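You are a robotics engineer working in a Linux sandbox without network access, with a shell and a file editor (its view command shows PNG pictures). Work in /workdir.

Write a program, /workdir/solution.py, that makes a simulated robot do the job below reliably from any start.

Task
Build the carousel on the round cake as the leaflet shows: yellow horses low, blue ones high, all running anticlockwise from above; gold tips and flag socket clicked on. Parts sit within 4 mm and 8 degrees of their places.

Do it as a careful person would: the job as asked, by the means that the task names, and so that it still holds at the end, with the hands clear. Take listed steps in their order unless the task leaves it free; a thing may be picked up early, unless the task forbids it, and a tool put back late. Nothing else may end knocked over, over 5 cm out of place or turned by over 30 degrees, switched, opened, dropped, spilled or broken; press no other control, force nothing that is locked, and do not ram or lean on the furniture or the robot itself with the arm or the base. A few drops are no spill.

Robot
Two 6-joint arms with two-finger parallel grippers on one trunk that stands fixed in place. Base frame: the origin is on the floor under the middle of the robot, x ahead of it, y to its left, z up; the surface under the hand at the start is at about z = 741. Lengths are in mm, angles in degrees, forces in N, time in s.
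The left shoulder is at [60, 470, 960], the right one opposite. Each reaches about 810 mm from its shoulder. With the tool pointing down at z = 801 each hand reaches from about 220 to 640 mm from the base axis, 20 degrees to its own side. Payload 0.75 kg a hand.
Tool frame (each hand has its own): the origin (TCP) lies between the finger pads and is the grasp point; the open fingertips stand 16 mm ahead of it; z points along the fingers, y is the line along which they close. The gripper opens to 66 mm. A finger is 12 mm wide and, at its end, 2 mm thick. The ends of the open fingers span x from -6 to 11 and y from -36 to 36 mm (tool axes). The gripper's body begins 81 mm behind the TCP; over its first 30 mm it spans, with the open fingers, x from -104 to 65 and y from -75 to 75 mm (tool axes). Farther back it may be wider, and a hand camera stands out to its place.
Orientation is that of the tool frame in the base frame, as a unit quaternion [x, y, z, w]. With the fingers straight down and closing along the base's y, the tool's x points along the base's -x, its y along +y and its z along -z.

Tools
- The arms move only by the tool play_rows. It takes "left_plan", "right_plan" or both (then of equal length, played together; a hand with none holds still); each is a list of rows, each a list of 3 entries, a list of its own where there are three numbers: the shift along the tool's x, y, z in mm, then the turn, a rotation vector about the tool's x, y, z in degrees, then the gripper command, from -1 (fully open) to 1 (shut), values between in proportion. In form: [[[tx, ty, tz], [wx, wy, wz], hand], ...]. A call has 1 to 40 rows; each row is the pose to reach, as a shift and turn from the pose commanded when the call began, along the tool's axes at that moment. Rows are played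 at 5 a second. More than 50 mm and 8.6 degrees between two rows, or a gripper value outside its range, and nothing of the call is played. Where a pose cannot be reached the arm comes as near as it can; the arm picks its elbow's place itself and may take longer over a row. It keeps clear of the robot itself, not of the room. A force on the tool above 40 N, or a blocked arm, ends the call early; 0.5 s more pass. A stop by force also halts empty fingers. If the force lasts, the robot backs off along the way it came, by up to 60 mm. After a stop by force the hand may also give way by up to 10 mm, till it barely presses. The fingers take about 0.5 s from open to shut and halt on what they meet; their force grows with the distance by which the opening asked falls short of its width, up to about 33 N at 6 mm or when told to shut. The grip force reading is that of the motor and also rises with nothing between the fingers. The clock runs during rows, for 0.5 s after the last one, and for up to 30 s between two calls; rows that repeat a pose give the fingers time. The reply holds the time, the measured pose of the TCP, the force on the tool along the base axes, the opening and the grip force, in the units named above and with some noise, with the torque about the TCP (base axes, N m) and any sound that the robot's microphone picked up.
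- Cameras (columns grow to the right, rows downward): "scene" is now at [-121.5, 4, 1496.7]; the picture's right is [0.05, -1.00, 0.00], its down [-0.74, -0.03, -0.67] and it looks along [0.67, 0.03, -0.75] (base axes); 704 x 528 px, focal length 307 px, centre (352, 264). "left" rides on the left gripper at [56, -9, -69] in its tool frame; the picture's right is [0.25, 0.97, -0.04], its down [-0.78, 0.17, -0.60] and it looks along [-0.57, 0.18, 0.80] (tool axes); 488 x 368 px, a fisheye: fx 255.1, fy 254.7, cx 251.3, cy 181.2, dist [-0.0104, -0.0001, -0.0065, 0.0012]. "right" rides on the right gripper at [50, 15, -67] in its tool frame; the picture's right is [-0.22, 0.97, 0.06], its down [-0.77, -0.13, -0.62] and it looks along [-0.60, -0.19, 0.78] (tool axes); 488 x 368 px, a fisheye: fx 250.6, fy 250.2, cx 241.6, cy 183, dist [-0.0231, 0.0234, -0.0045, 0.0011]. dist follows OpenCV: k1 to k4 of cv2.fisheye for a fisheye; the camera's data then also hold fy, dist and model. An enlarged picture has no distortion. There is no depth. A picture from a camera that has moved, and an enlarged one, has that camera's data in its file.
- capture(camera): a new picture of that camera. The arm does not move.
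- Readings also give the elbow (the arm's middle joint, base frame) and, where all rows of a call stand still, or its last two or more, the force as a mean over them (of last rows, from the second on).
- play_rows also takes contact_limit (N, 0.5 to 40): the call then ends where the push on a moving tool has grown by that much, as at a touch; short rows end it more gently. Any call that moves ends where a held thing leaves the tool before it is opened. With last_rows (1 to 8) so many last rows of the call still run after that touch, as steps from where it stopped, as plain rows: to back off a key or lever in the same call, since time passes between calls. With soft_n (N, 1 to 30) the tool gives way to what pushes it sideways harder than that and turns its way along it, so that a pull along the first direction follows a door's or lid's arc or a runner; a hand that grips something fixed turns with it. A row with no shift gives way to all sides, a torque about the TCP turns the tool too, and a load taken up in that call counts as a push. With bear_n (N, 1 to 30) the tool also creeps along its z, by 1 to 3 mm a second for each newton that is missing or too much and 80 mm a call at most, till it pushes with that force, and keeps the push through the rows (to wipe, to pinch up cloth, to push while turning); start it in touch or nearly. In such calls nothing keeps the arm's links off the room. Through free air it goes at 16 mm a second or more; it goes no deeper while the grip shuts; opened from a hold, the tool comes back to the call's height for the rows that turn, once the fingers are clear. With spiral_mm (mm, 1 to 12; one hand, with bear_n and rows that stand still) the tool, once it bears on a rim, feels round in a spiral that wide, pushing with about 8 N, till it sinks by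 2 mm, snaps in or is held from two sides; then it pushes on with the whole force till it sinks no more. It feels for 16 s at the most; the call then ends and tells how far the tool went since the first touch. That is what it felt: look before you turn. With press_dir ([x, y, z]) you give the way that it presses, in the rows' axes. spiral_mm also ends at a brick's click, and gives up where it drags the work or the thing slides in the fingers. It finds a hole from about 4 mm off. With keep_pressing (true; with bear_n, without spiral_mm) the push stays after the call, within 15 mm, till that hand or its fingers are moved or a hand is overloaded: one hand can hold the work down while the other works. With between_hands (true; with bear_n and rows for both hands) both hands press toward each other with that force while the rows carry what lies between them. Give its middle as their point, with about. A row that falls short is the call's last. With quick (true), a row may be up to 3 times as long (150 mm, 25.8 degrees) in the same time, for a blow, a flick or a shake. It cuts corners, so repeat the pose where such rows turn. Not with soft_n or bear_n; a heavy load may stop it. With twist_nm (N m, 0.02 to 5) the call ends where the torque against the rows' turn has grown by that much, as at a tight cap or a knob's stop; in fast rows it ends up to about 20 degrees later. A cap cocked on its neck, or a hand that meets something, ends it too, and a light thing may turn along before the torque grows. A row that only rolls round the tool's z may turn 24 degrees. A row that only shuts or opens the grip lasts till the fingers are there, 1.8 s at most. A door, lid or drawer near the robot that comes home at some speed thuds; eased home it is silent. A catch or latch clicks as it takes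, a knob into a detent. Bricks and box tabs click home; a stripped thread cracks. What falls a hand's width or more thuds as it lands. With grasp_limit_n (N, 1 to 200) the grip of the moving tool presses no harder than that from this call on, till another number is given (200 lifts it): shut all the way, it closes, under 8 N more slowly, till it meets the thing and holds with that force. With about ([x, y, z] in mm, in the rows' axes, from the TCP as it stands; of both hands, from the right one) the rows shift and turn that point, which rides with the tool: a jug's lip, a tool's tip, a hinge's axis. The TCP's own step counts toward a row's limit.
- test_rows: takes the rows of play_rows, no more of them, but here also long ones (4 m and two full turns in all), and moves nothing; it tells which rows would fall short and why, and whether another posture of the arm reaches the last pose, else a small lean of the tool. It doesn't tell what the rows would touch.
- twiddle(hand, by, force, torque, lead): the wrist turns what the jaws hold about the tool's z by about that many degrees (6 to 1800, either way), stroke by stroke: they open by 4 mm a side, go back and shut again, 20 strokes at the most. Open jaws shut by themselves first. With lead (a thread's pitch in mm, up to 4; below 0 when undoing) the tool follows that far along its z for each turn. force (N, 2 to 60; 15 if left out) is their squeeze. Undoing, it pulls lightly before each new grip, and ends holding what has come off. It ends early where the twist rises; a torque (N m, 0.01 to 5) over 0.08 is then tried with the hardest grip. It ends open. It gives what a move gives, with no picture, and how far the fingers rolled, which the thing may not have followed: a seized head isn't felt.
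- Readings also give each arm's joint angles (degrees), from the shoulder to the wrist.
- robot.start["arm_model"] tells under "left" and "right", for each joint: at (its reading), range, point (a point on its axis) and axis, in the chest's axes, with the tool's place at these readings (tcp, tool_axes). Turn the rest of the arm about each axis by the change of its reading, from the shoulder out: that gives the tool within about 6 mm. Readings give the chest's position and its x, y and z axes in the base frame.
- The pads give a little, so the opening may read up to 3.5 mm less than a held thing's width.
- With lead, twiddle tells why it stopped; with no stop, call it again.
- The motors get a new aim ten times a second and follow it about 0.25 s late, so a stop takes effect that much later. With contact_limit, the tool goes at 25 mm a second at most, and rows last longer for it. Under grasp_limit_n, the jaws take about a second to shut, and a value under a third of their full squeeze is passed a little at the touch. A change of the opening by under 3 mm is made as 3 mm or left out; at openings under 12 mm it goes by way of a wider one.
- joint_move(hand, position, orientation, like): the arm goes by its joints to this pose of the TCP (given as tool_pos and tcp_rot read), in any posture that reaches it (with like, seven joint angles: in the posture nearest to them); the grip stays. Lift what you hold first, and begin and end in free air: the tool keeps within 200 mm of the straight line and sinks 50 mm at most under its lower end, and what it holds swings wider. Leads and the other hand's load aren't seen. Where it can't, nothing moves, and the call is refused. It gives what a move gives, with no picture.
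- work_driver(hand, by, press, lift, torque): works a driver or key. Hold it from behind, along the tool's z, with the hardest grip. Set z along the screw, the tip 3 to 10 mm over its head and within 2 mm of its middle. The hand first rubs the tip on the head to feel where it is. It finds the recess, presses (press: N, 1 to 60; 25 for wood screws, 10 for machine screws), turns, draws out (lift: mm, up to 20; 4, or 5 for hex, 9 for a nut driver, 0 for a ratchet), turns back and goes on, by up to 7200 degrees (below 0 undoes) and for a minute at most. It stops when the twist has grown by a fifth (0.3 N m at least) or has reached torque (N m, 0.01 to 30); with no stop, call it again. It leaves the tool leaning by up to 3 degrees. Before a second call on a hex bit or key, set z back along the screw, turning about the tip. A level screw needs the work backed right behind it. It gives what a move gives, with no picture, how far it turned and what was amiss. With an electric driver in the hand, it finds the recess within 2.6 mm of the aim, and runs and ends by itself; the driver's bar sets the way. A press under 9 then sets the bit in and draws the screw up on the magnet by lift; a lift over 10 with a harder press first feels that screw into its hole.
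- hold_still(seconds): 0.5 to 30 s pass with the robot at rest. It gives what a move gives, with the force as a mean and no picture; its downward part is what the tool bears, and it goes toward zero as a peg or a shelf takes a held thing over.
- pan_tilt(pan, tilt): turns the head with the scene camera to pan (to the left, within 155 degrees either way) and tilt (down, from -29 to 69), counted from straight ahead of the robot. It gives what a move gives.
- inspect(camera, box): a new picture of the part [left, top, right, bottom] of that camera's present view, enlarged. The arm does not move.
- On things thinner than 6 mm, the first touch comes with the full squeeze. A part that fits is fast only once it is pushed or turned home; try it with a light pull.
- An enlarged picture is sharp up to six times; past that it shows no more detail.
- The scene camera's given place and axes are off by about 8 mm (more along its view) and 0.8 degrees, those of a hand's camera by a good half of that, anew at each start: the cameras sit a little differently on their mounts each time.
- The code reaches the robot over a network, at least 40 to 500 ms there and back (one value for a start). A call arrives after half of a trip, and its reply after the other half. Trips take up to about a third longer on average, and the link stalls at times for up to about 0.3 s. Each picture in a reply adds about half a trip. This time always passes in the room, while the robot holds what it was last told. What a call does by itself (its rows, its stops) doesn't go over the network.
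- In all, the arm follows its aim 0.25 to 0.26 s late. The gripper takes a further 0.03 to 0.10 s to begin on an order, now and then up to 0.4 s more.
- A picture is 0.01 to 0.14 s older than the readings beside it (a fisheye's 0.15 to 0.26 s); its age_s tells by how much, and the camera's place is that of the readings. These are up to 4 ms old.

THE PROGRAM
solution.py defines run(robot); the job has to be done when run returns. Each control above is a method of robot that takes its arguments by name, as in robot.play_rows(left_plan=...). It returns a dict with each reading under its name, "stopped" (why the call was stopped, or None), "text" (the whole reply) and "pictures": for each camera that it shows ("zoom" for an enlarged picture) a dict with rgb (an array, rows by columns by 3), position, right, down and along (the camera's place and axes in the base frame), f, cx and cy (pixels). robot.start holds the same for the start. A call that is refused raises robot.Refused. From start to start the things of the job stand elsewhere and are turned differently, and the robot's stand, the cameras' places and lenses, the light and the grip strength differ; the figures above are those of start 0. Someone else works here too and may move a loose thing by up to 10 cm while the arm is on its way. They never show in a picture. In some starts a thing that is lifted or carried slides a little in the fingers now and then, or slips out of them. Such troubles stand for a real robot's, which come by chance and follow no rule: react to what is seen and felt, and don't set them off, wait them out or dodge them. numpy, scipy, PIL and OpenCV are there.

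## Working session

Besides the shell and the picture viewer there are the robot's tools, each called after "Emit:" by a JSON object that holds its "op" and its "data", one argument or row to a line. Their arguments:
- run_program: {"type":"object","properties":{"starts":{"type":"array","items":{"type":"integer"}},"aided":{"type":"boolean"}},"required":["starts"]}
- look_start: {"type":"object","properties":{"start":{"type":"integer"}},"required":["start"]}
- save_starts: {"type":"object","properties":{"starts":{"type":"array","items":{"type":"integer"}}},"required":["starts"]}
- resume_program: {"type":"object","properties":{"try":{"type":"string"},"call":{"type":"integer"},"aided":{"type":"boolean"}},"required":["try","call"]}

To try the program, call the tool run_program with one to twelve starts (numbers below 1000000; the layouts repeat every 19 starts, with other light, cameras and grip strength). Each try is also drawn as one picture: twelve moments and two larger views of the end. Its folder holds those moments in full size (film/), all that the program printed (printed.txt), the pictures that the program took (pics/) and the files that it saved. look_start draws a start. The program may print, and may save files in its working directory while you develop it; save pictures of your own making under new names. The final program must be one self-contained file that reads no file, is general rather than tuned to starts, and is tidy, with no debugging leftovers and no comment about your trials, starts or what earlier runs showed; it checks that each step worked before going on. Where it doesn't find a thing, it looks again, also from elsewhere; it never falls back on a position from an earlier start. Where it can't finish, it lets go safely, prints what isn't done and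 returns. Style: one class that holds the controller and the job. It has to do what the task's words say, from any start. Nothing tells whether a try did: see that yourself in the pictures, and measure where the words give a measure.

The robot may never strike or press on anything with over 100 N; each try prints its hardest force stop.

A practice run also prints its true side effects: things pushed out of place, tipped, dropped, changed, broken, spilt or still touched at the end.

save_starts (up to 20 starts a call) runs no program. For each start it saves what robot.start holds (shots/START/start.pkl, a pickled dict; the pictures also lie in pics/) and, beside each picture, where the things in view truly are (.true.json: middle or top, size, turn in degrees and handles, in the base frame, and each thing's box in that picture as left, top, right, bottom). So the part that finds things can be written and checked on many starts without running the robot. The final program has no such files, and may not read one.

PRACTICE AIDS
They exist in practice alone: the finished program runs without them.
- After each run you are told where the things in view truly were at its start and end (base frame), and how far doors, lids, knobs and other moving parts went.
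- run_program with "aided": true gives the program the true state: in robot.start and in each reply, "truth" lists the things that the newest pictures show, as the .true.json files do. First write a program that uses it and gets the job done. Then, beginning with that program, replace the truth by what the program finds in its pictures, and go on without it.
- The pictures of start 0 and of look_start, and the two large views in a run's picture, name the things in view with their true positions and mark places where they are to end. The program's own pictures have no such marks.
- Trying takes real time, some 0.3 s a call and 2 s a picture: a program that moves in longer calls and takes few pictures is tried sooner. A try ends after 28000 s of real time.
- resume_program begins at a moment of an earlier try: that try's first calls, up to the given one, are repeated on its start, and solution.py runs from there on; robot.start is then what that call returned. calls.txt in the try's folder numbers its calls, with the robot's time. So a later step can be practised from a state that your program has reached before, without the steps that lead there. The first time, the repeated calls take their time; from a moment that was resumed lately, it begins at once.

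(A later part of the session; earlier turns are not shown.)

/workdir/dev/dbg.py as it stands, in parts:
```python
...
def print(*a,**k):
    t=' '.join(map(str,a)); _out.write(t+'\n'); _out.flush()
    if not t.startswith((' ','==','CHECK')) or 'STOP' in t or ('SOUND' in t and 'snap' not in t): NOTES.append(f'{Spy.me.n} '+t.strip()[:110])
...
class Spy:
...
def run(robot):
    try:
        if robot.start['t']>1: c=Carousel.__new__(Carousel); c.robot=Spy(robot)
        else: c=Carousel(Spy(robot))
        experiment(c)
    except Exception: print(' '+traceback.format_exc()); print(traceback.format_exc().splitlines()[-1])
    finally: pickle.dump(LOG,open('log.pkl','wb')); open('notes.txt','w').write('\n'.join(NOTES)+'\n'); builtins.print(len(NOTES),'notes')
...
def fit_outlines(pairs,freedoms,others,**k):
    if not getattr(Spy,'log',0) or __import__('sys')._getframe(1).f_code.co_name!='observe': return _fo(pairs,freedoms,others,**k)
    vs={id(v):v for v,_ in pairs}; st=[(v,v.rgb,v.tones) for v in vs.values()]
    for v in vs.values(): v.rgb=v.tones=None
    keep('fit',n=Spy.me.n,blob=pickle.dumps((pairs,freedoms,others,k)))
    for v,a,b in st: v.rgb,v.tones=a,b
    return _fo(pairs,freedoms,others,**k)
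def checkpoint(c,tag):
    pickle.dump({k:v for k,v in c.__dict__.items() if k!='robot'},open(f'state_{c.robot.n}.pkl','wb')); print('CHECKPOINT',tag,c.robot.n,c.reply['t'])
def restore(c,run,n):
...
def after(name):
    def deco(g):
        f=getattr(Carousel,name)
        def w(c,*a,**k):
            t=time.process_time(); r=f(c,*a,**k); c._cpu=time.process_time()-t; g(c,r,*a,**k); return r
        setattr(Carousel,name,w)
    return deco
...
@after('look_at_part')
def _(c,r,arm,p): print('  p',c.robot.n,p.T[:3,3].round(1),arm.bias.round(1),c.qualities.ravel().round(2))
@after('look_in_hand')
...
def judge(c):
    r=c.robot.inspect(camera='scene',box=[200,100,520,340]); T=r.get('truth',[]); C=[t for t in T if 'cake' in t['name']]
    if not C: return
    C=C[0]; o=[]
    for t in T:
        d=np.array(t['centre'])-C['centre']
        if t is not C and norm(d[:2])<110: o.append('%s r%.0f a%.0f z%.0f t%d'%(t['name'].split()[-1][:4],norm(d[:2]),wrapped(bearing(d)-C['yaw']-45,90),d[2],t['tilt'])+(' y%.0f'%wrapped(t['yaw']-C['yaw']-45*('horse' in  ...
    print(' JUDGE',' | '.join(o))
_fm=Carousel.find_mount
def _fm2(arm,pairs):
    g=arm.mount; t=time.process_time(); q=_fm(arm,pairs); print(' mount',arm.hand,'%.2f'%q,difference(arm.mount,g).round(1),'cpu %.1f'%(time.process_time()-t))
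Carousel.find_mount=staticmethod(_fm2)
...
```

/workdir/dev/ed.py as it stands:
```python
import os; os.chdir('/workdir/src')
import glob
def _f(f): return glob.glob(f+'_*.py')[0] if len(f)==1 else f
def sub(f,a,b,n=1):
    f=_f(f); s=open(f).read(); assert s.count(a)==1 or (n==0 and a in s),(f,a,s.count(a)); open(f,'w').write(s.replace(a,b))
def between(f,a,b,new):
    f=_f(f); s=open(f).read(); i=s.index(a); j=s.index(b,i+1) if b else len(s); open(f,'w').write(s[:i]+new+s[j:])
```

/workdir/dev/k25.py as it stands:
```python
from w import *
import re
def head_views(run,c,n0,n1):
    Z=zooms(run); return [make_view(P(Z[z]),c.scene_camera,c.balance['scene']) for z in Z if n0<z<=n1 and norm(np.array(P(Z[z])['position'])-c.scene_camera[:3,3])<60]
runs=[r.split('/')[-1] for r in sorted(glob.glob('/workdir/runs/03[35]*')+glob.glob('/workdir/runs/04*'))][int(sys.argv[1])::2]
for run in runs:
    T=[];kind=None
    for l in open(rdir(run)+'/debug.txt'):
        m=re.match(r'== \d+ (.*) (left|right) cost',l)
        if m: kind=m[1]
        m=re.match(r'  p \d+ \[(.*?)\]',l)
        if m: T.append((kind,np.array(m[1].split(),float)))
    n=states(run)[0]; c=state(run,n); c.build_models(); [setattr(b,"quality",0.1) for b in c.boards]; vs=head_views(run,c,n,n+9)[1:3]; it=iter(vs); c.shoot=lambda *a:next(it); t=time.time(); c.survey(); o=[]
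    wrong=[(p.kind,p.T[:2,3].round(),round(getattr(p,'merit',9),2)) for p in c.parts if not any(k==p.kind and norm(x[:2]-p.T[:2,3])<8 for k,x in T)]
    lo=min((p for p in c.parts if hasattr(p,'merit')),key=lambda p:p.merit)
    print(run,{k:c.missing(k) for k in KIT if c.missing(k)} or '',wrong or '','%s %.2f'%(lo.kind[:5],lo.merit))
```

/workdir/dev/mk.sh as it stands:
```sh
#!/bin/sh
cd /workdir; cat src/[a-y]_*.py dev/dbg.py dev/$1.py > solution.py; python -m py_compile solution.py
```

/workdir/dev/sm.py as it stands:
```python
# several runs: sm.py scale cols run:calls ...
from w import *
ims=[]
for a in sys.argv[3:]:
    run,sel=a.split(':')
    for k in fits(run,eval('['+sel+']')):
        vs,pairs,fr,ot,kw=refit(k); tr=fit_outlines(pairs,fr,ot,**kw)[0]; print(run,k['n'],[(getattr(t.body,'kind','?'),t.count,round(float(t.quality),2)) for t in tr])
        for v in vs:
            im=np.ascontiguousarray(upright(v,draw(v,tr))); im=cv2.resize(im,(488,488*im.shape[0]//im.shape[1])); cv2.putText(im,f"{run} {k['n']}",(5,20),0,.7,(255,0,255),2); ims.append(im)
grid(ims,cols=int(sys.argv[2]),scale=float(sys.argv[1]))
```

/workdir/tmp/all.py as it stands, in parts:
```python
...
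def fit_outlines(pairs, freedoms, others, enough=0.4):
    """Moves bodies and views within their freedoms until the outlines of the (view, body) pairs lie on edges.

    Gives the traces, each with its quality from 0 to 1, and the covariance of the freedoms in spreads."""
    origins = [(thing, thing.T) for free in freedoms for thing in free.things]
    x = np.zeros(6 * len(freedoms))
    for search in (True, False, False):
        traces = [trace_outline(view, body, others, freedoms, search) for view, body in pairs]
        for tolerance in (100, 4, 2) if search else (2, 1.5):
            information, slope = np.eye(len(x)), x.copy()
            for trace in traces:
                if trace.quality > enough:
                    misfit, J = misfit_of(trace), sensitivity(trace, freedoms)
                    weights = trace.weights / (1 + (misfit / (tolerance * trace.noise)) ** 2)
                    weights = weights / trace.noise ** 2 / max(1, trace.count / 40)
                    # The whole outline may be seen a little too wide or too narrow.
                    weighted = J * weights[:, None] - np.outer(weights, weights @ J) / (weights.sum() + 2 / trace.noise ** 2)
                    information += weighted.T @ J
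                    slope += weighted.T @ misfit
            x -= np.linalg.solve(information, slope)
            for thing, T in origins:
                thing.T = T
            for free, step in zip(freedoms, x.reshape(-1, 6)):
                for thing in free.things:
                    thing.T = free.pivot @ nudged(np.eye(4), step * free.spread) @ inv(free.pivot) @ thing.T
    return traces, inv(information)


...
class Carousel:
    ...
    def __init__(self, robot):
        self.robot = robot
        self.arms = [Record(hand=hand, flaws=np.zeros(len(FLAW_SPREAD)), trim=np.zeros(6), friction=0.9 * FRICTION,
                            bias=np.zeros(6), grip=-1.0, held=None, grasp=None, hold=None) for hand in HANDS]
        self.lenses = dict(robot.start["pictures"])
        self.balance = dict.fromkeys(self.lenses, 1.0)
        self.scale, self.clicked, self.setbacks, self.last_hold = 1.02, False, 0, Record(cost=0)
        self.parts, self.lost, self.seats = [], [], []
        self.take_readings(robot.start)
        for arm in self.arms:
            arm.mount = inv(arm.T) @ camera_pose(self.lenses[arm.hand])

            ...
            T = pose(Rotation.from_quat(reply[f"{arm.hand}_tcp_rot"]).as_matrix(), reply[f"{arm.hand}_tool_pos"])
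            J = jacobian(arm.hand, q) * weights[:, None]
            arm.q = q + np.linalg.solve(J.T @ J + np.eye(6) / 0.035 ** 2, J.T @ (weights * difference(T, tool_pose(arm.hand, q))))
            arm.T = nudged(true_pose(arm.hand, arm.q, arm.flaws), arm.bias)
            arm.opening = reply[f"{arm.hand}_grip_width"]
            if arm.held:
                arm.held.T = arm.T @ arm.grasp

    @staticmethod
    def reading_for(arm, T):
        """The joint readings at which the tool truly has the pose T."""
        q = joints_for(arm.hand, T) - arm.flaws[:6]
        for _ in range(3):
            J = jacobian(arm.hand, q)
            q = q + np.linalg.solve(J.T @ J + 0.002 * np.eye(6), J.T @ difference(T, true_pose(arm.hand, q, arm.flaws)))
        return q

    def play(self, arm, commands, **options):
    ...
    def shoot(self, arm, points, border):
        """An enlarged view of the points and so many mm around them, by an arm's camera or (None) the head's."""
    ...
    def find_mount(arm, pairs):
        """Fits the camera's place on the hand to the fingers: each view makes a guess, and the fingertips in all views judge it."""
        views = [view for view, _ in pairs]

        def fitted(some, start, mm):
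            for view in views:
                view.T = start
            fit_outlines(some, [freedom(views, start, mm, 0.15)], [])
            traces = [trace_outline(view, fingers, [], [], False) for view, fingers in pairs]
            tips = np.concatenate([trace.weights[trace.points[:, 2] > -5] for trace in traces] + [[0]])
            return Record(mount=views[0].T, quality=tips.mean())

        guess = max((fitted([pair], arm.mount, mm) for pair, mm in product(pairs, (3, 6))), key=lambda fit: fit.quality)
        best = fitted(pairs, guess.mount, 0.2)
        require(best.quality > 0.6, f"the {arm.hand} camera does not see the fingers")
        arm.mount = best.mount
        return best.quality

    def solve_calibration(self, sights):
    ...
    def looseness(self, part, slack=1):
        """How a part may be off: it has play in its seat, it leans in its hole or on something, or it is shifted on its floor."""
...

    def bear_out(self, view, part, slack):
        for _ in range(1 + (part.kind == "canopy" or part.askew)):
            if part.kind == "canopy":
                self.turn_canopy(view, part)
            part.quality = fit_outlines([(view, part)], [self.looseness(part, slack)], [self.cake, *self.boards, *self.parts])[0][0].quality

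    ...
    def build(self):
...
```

```bash
cd /workdir; cat src/b_pics.py src/e_room.py; sed -n 1,60p src/c_shapes.py
```

```text
# ---------------------------------------------------------------- pictures

def tones_of(rgb):
    """Log red/green, log blue/green and log brightness: the first two hardly change with the shade."""
    log = np.log(rgb)
    return np.stack([log[..., 0] - log[..., 1], log[..., 2] - log[..., 1], np.log(rgb.mean(-1))], -1)


def make_view(picture, T, balance=1.0):
    """A pinhole picture, white-balanced, with the pose T of its camera."""
    rgb = (cv2.GaussianBlur(np.asarray(picture["rgb"], np.float32), (0, 0), 0.7) + 4) * np.float32(balance)
    return Record(rgb=rgb, tones=tones_of(rgb), T=T, f=picture["f"], size=np.array(rgb.shape[1::-1]),
                  centre=np.array([picture["cx"], picture["cy"]]) - 0.5)


def camera_pose(picture):
    axes = np.column_stack([picture["right"], picture["down"], picture["along"]])
    return pose(Rotation.from_matrix(axes).as_matrix(), picture["position"])


def project(view, points, T=None):
    X = apply(inv(view.T if T is None else T), points)
    return view.centre + view.f * X[..., :2] / np.maximum(X[..., 2:], 1)


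def on_level(view, pixels, z):
    """The points at height z that lie behind these pixels."""
    xy = (np.asarray(pixels, float) - view.centre) / view.f
    rays = np.concatenate([xy, np.ones_like(xy[..., :1])], -1) @ view.T[:3, :3].T
    return view.T[:3, 3] + rays * (z - view.T[2, 3]) / np.minimum(rays[..., 2:], -1e-3)


def in_picture(view, pixels, border=0):
    return np.all((pixels > border) & (pixels < view.size - 1 - border), -1)


def sample(image, pixels):
    return cv2.remap(image, np.asarray(pixels, np.float32), None, cv2.INTER_LINEAR, borderMode=cv2.BORDER_REPLICATE)


def patch(reach, step):
    """A square grid of points in the x-y plane."""
    a = np.arange(-round(reach / step), round(reach / step) + 1) * step
    return np.dstack([*np.meshgrid(a, a), np.zeros((len(a), len(a)))])


def band_mean(image, inner, outer, step):
    """For every grid point, the mean over the ring between two radii around it."""
    r = norm(patch(outer + step, step), axis=2)
    kernel = np.clip((outer - r) / step + 0.5, 0, 1) * np.clip((r - inner) / step + 0.5, 0, 1)
    return cv2.filter2D(image, -1, (kernel / kernel.sum()).astype(np.float32))


def crest(values, index):
    """Where the parabola through a peak and its two neighbours has its top, counted from the peak."""
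    a, b, c = (np.take_along_axis(values, np.expand_dims(index + k, -1), -1)[..., 0] for k in (-1, 0, 1))
    return np.clip(0.5 * (c - a) / np.maximum(2 * b - a - c, 1e-9), -0.5, 0.5)


# ---------------------------------------------------------------- the cake (origin: middle of its top)

CAKE_HEIGHT, BOARD_HEIGHT, POLE_CIRCLE, CANOPY_DISC = 70.5, 24.4, 62.0, 5.7
RINGS = circle(POLE_CIRCLE, 0.0, np.arange(4) * 90)
DOTS = circle(97.8, np.tile([-21, -34.4], 16), np.arange(32) * 11.25)


def ring_response(tones, step):
    """How much each grid point looks like a white ring on mint, or like the hole in it, which shows even in glare."""
    shade = np.clip(tones[..., 2] - band_mean(tones[..., 2], 5, 10, step), -0.25, -0.1)
    return (band_mean(tones[..., 0], 4.4, 6.3, step) - band_mean(tones[..., 0], 6.9, 8.8, step)
            + 0.4 * (band_mean(shade, 3.3, 5, step) - band_mean(shade, 1.5, 3.1, step)))


def dot_response(tones, step):
    return (band_mean(tones[..., 0], -1, 2, step) - band_mean(tones[..., 0], 2.4, 4, step)) / 2


def facing_dots(view, cake, scale):
    eye = apply(inv(cake), view.T[:3, 3]) / scale
    return DOTS[np.sum(unit(eye - DOTS) * unit(DOTS * [1, 1, 0]), 1) > 0.3]


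def seek_marks(view, cake, scale):
    """The pose of a cake that has been pushed aside: where its marks show best against the gaps between them."""
    grid, best = patch(230, 1), Record(merit=-np.inf)
    responses = {}
    for z in {0, *DOTS[:, 2]}:
        tones = sample(view.tones, project(view, apply(cake, (grid + z * UP) * scale)))
        responses[z] = np.clip(dot_response(tones, 1) if z else ring_response(tones, 1), 0, 0.05)

    def total(points):
        return sum(cv2.getRectSubPix(responses[z], (251, 251), (230 + x, 230 + y)) for x, y, z in points)

    for yaw in np.arange(-45, 45, 0.75):
        marks = apply(turn("z", yaw), np.r_[RINGS, facing_dots(view, cake @ turn("z", yaw), scale)])
        _, merit, _, place = cv2.minMaxLoc(total(marks) - total(apply(turn("z", 11.25), marks)) - 0.11 * (abs(yaw) > 11.25))
        if merit > best.merit:
            best = Record(merit=merit, T=cake @ shift(*(np.array(place) - 125) * scale) @ turn("z", yaw))
    return best.T


def find_rings(view, cake, scale):
    """The pixels of the four ringed holes, in the order of RINGS, from a rough pose of the cake."""
    grid = patch(170, 1)
    pixels = project(view, apply(cake, grid * scale))
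    tones = sample(view.tones, pixels)
    dark = band_mean(tones[..., 2], 4.4, 8, 1) - band_mean(tones[..., 2], -1, 2.5, 1)
    around = band_mean(tones[..., 0], 8, 16, 1)
    mint = np.clip((np.median(around) - around) / (np.median(around) - np.percentile(around, 5)), 0.5, 1)
    rings = np.minimum(ring_response(tones, 1) + 0.02, 0.2 * dark) * mint * in_picture(view, pixels)
    rows, columns = np.nonzero((rings == ndimage.maximum_filter(rings, 15)) & (rings > 0.02))
    strongest = np.argsort(-rings[rows, columns])[:40]
    spots, strengths = grid[rows, columns][strongest] @ [1, 1j, 0], rings[rows, columns][strongest]
    corners, best = None, 0
    for a, b in product(spots, spots):
        if 74 < abs(b - a) < 102:
            square = np.array([a, b, b + 1j * (b - a), a + 1j * (b - a)])
            gaps = abs(square[:, None] - spots)
            merits = strengths * (1 - (gaps / 20) ** 2)
            if gaps.min(1).max() < 14 and merits.max(1).sum() > best:
                best = merits.max(1).sum()
                corners = np.roll(merits.argmax(1), -np.argmax((square - square.mean()).real))
    return None if corners is None else pixels[rows, columns][strongest[corners]]


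def find_marks(view, cake, scale):
    """The rings and pink dots that lie near where the cake's pose puts them: their model points and pixels."""
    step = 0.4
    grid = patch(14, step)
    near = norm(grid, axis=2) < 4.5
    eye = apply(inv(cake), view.T[:3, 3]) / scale
    points, pixels = [], []
    for point in np.r_[RINGS, facing_dots(view, cake, scale)]:
        plane = np.eye(4) if point[2] == 0 else frame(eye - point, UP)
        T = cake @ shift(*point * scale) @ plane
        tones = sample(view.tones, project(view, apply(T, grid * scale)))
        response = dot_response(tones, step) if point[2] else ring_response(tones, step)
        row, column = np.unravel_index(np.argmax(response * near), near.shape)
        spot = grid[row, column] + step * np.array([crest(response[row], column), crest(response[:, column], row), 0])
        pixel = project(view, apply(T, spot * scale))
        if response[row, column] > 0.04 and norm(spot) < 4 and in_picture(view, pixel, 8):
            points.append(point)
            pixels.append(pixel)
    return np.reshape(points, (-1, 3)), np.reshape(pixels, (-1, 2))


def sight_cake(view, cake, scale):
    """The cake's marks in a picture whose camera pose is only roughly known, and the pose that they imply."""
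    points, pixels = RINGS, find_rings(view, cake, scale)
    if pixels is None:
        return None

    def misfit(step):
        return (project(view, apply(nudged(cake, step), points * scale)) - pixels).ravel()

    step = np.zeros(6)
    for again in (True, True, False):
        step = least_squares(lambda s: np.r_[misfit(s) * 3, s[3:5] / 4], step, loss="soft_l1").x
        if again:
            points, pixels = find_marks(view, nudged(cake, step), scale)
    good = norm(misfit(step).reshape(-1, 2), axis=1) < 0.7
    return Record(view=view, points=points[good], pixels=pixels[good], cake=nudged(cake, step)) if good.sum() >= 7 else None


# ---------------------------------------------------------------- free space, as a map of heights

CELL, MAP_CORNER, MAP_SIZE = 1.5, np.array([-60.0, -800.0]), np.array([680, 1070])
MARGINS = (0, 1.5, 3, 4.5, 6, 9, 13.5)
ARM_GAP = 50


def skin(pieces, spacing):
    """Points spread over the surface of the pieces."""
    found = []
    for piece in pieces:
        if piece.planes is not None:
            for triangle in piece.points[ConvexHull(piece.points).simplices]:
                n = int(1.5 * norm(triangle - triangle[[1, 2, 0]], axis=1).max() / spacing) + 1
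                found.append(np.array([(i, j, n - i - j) for i in range(n + 1) for j in range(n + 1 - i)]) / n @ triangle)
    points = np.concatenate([piece.points for piece in pieces] + found)
    return points[np.unique(np.floor(points / spacing), axis=0, return_index=True)[1]]


def cells_of(points):
    return np.clip(np.rint((points[..., :2] - MAP_CORNER) / CELL).astype(int), 0, MAP_SIZE - 1)


def height_map(bodies, ground):
    """The ground's heights with the bodies standing on it."""
    heights = np.array(np.broadcast_to(ground, MAP_SIZE), np.float32, order="C")
    for body in bodies:
        for piece in body.pieces:
            if piece.planes is None:
                continue
            cells = cells_of(apply(body.T, piece.points))
            window = tuple(slice(low, high + 1) for low, high in zip(cells.min(0), cells.max(0)))
            x, y = (index * CELL + corner for index, corner in zip(np.ogrid[window], MAP_CORNER))
            bottom, top = -np.inf, np.inf
            for a, b, c, d in piece.planes @ inv(body.T):
                if c < 0:
                    bottom = np.maximum(bottom, (a * x + b * y + d) / (1e-6 - c))
                else:
                    top = np.minimum(top, -(a * x + b * y + d) / (1e-6 + c))
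            heights[window] = np.maximum(heights[window], np.where(top >= bottom, top, 0))
    return heights


def with_margins(heights):
    """One map for each of the MARGINS, with everything grown by that much."""
    discs = [np.uint8(norm(patch(margin, CELL), axis=2) <= margin + 0.3) for margin in MARGINS]
    return np.dstack([cv2.dilate(heights, disc) + margin for disc, margin in zip(discs, MARGINS)])


def clearance(maps, points):
    """The widest margin that all the points keep; below zero where they are inside something."""
    i, j = cells_of(points).T
    kept = np.sum(np.all(maps[i, j] < points[:, 2:], 0))
    return MARGINS[kept - 1] if kept else -1.0


# ---------------------------------------------------------------- shapes: lists of coloured convex pieces

def solid(colour, points):
    hull = ConvexHull(points)
    return Record(colour=colour, points=hull.points[hull.vertices], planes=np.unique(hull.equations.round(4), axis=0))


def lathe(colour, *profile, sides=32):
    """A round piece from (radius, height) pairs."""
    return solid(colour, np.concatenate([circle(r, z, np.arange(sides) * 360 / sides) for r, z in profile]))


def slab(colour, thickness, *corners):
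    """A flat upright piece from (x, height) pairs."""
    return solid(colour, [(x, side * thickness / 2, z) for x, z in corners for side in (-1, 1)])


def block(colour, xs, ys, zs):
    return solid(colour, list(product(xs, ys, zs)))


def bore(radius, place, colour="dark"):
    """The mouth of an upright hole, or a ring round it: it is seen from above and hides nothing."""
    return Record(colour=colour, points=circle(radius, 0.0, np.arange(0, 360, 15)) + place, planes=None)


def resized(pieces, scale):
    return [Record(colour=p.colour, points=p.points * scale, planes=None if p.planes is None else p.planes * [1, 1, 1, scale])
            for p in pieces]


# Body, neck, head, ear, tail and legs, each between two discs (x, height, radius); the horse runs along x.
HORSE_LIMBS = [((-11.5, 17.9, 8.6), (10.5, 17.7, 8.5)), ((12, 22, 6.1), (18.7, 33.6, 4.9)), ((17.9, 36, 4), (26.6, 30.2, 4.1)),
               ((16, 39.2, 1.6), (15.3, 42.7, 1.5)), ((-18, 21.7, 2.7), (-25.6, 22.6, 2.7)), ((-25.6, 22.6, 2.7), (-28.5, 14, 2.7)),
               ((-13.2, 12, 2.7), (-17, 5.4, 2.8)), ((-17, 5.4, 2.7), (-23.7, 2.8, 2.8)),
               ((13.8, 13.5, 2.8), (20.9, 10.5, 2.9)), ((20.9, 10.5, 2.7), (21.9, 3.6, 2.7))]
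# How far a fallen horse is pitched when it rests on its nose, its tail, its back or its head.
HORSE_TUMBLES = (77, -67, -155, 141)


def horse_shape(colour):
    limbs = [np.concatenate([circle(r, 0, np.arange(0, 360, 30))[:, :2] + (x, z) for x, z, r in discs]) for discs in HORSE_LIMBS]
    return [slab(colour, 12.3, *corners) for corners in limbs] + [lathe(colour, (6, 0), (6, 29)), bore(3.6, (0, 0, 28.5))]


def spacer_shape(colour, height):
    return [lathe(colour, (7.6, 0), (8.1, 0.5), (8.1, height - 0.5), (7.6, height)), bore(3.6, (0, 0, height - 0.5))]


SHAPES = {
    "column": [lathe("white", (6, 0), (7.6, 3), (7.6, 33.6)), lathe("striped", (13.5, 33.6), (13.5, 125)),
               lathe("white", (3.8, 125), (3.8, 176), (2.2, 179.6))],
    "pole": [lathe("gold", (1.4, 0), (2.85, 2.8), (2.85, 139.7), (1.4, 142.5), sides=24)],
    "short spacer": spacer_shape("orange", 13.3),
    "tall spacer": spacer_shape("purple", 32.3),
    "yellow horse": horse_shape("yellow"),
    "blue horse": horse_shape("blue"),
    "canopy": [lathe("pink", (75.7, 0), (75.7, CANOPY_DISC), sides=48), lathe("striped", (49, CANOPY_DISC), (13.3, 26)),
               lathe("white", (13.3, 26), (13.3, 41.8)), bore(4.6, (0, 0, 41.5)), *[bore(4.2, ring + CANOPY_DISC * UP) for ring in RINGS]],
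```

```bash
cd /workdir; grep -n "fit_outlines(" src/*.py | cut -c1-200; grep -n "enough" src/*.py | cut -c1-140; grep -n "except" src/*.py; python - <<'E'
import ast,glob,re,collections
s=''.join(open(f).read() for f in sorted(glob.glob('/workdir/src/*.py')))
t=ast.parse(s); names=collections.Counter(re.findall(r'[A-Za-z_]\w*',re.sub(r'""".*?"""|#[^\n]*','',s,flags=re.S)))
defs=[n.name for n in ast.walk(t) if isinstance(n,ast.FunctionDef)]+[n.id for n in ast.walk(t) if isinstance(n,ast.Name) and isinstance(n.ctx,ast.Store)]+[n.attr for n in ast.walk(t) if isinstance(n,ast.Attribute) and isinstance(n.ctx,ast.Store)]+[a.asname or a.name for n in ast.walk(t) if isinstance(n,(ast.Import,ast.ImportFrom)) for a in n.names]
print({d for d in defs if names[d]<2})
for f in ast.walk(t):
    if isinstance(f,ast.FunctionDef):
        loads={n.id for n in ast.walk(f) if isinstance(n,ast.Name) and isinstance(n.ctx,ast.Load)}
        un=[n.id for n in ast.walk(f) if isinstance(n,ast.Name) and isinstance(n.ctx,ast.Store) and n.id not in loads and n.id!='_']+[a.arg for a in f.args.args if a.arg not in loads]
        if un: print(f.name,un)
print(max(map(len,s.splitlines())),sum(len(l)>140 for l in s.splitlines()))
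E
```

```text
src/d_fit.py:169:def fit_outlines(pairs, freedoms, others, enough=0.4):
src/m_ctl.py:147:        traces, _ = fit_outlines(pairs, freedoms, [self.cake, *self.boards, *self.pegs, *self.parts, *hands])
src/m_ctl.py:204:            fit_outlines(some, [freedom(views, start, mm, 0.15)], [])
src/o_survey.py:63:            traces, _ = fit_outlines([(view, board)], [freedom([board], board.T, (8, 8, 0.1), (0, 0, 2.5))], [self.cake, *self.parts])
src/o_survey.py:147:            part.quality = fit_outlines([(view, part)], [self.looseness(part, slack)], [self.cake, *self.boards, *self.parts])[0][0].quality
src/o_survey.py:230:            trace = fit_outlines([(view, part)], [self.looseness(part)], [self.cake, *self.boards, *self.parts])[0][0]
src/d_fit.py:169:def fit_outlines(pairs, freedoms, others, enough=0.4):
src/d_fit.py:180:                if trace.quality > enough:
src/q_work.py:5:        """Steps toward the pose T, which is that of the held part if there is one, until it is near enough."""
src/q_work.py:20:    def look_at_part(self, arm, part, enough):
src/q_work.py:21:        """Measures a part from close by. Unless it fits well enough, no other pose may explain the picture better."""
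src/q_work.py:23:        if quality < enough and not part.seated:
src/q_work.py:248:        except RuntimeError:
src/q_work.py:396:            except (RuntimeError, self.robot.Refused) as trouble:
src/q_work.py:412:            except (RuntimeError, self.robot.Refused) as trouble:
src/q_work.py:428:            except (RuntimeError, self.robot.Refused) as trouble:
src/q_work.py:450:            except (RuntimeError, self.robot.Refused) as trouble:
src/q_work.py:457:        except (RuntimeError, self.robot.Refused) as trouble:
{'__init__', 'run'}
hand_body ['self']
is_blind ['self']
in_hand ['self']
top_of ['self']
sits_badly ['self']
143 1
```

```bash
cd /workdir/dev; cat > e1.py <<'E'
from ed import *
sub('d',"def fit_outlines(pairs, freedoms, others, enough=0.4):","def fit_outlines(pairs, freedoms, others):")
sub('d',"Gives the traces, each with its quality from 0 to 1, and the covariance of the freedoms in spreads.","Gives the traces, each with its quality from 0 to 1.")
sub('d',"trace.quality > enough","trace.quality > 0.4")
sub('d',"return traces, inv(information)","return traces")
sub('m',"traces, _ = fit_outlines","traces = fit_outlines")
sub('m',"        return best.quality\n","")
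sub('m','''        self.robot = robot
''','''        self.robot, self.troubles = robot, (RuntimeError, ValueError, robot.Refused)
''')
sub('o',"traces, _ = fit_outlines","traces = fit_outlines")
sub('o','''    def bear_out(self''','''    def fit_to_view(self, view, part, slack=1):
        return fit_outlines([(view, part)], [self.looseness(part, slack)], [self.cake, *self.boards, *self.parts])[0]

    def bear_out(self''')
sub('o',"fit_outlines([(view, part)], [self.looseness(part, slack)], [self.cake, *self.boards, *self.parts])[0][0].quality","self.fit_to_view(view, part, slack).quality")
sub('o',"fit_outlines([(view, part)], [self.looseness(part)], [self.cake, *self.boards, *self.parts])[0][0]","self.fit_to_view(view, part)")
sub('q',"except (RuntimeError, self.robot.Refused) as","except self.troubles as",0)
for f,n in(('n','hand_body'),('p','is_blind'),('q','in_hand'),('q','top_of'),('q','sits_badly')):
    sub(f,f"    def {n}(self, ",f"    @staticmethod\n    def {n}(")
os.chdir('../dev')
sub('dbg.py',"q=_fm(arm,pairs); print(' mount',arm.hand,'%.2f'%q,","_fm(arm,pairs); print(' mount',arm.hand,")
sub('dbg.py',"if k!='robot'}","if k not in('robot','troubles')}")
sub('dbg.py',"c.robot=Spy(robot)\n","c.robot=Spy(robot); c.troubles=(RuntimeError,ValueError,robot.Refused)\n")
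sub('dbg.py',"def _(c,r,arm,p): print('  p'","def _(c,r,arm,p,e): print('  p'")
sub('sm.py',"**kw)[0]","**kw)")
E
python e1.py; cd /workdir/dev; cat > xa.py <<'E'
@after('prepare')
def _(c,r):
    v=c.shoot(None,c.cake.T[:3,3]+[190,0,80],170); cv2.imwrite('leaflet.png',np.uint8(np.clip(v.rgb[...,::-1],0,255)))
def experiment(c):
    c.build(); judge(c); print('DONE',sum(bool(s.part) for s in c.seats),c.reply['t'])
E
sh mk.sh xa; python k25.py 1 2>&1 | tail -2
```

```text
041_start76   canop 1.12
041_start78   canop 1.16
```

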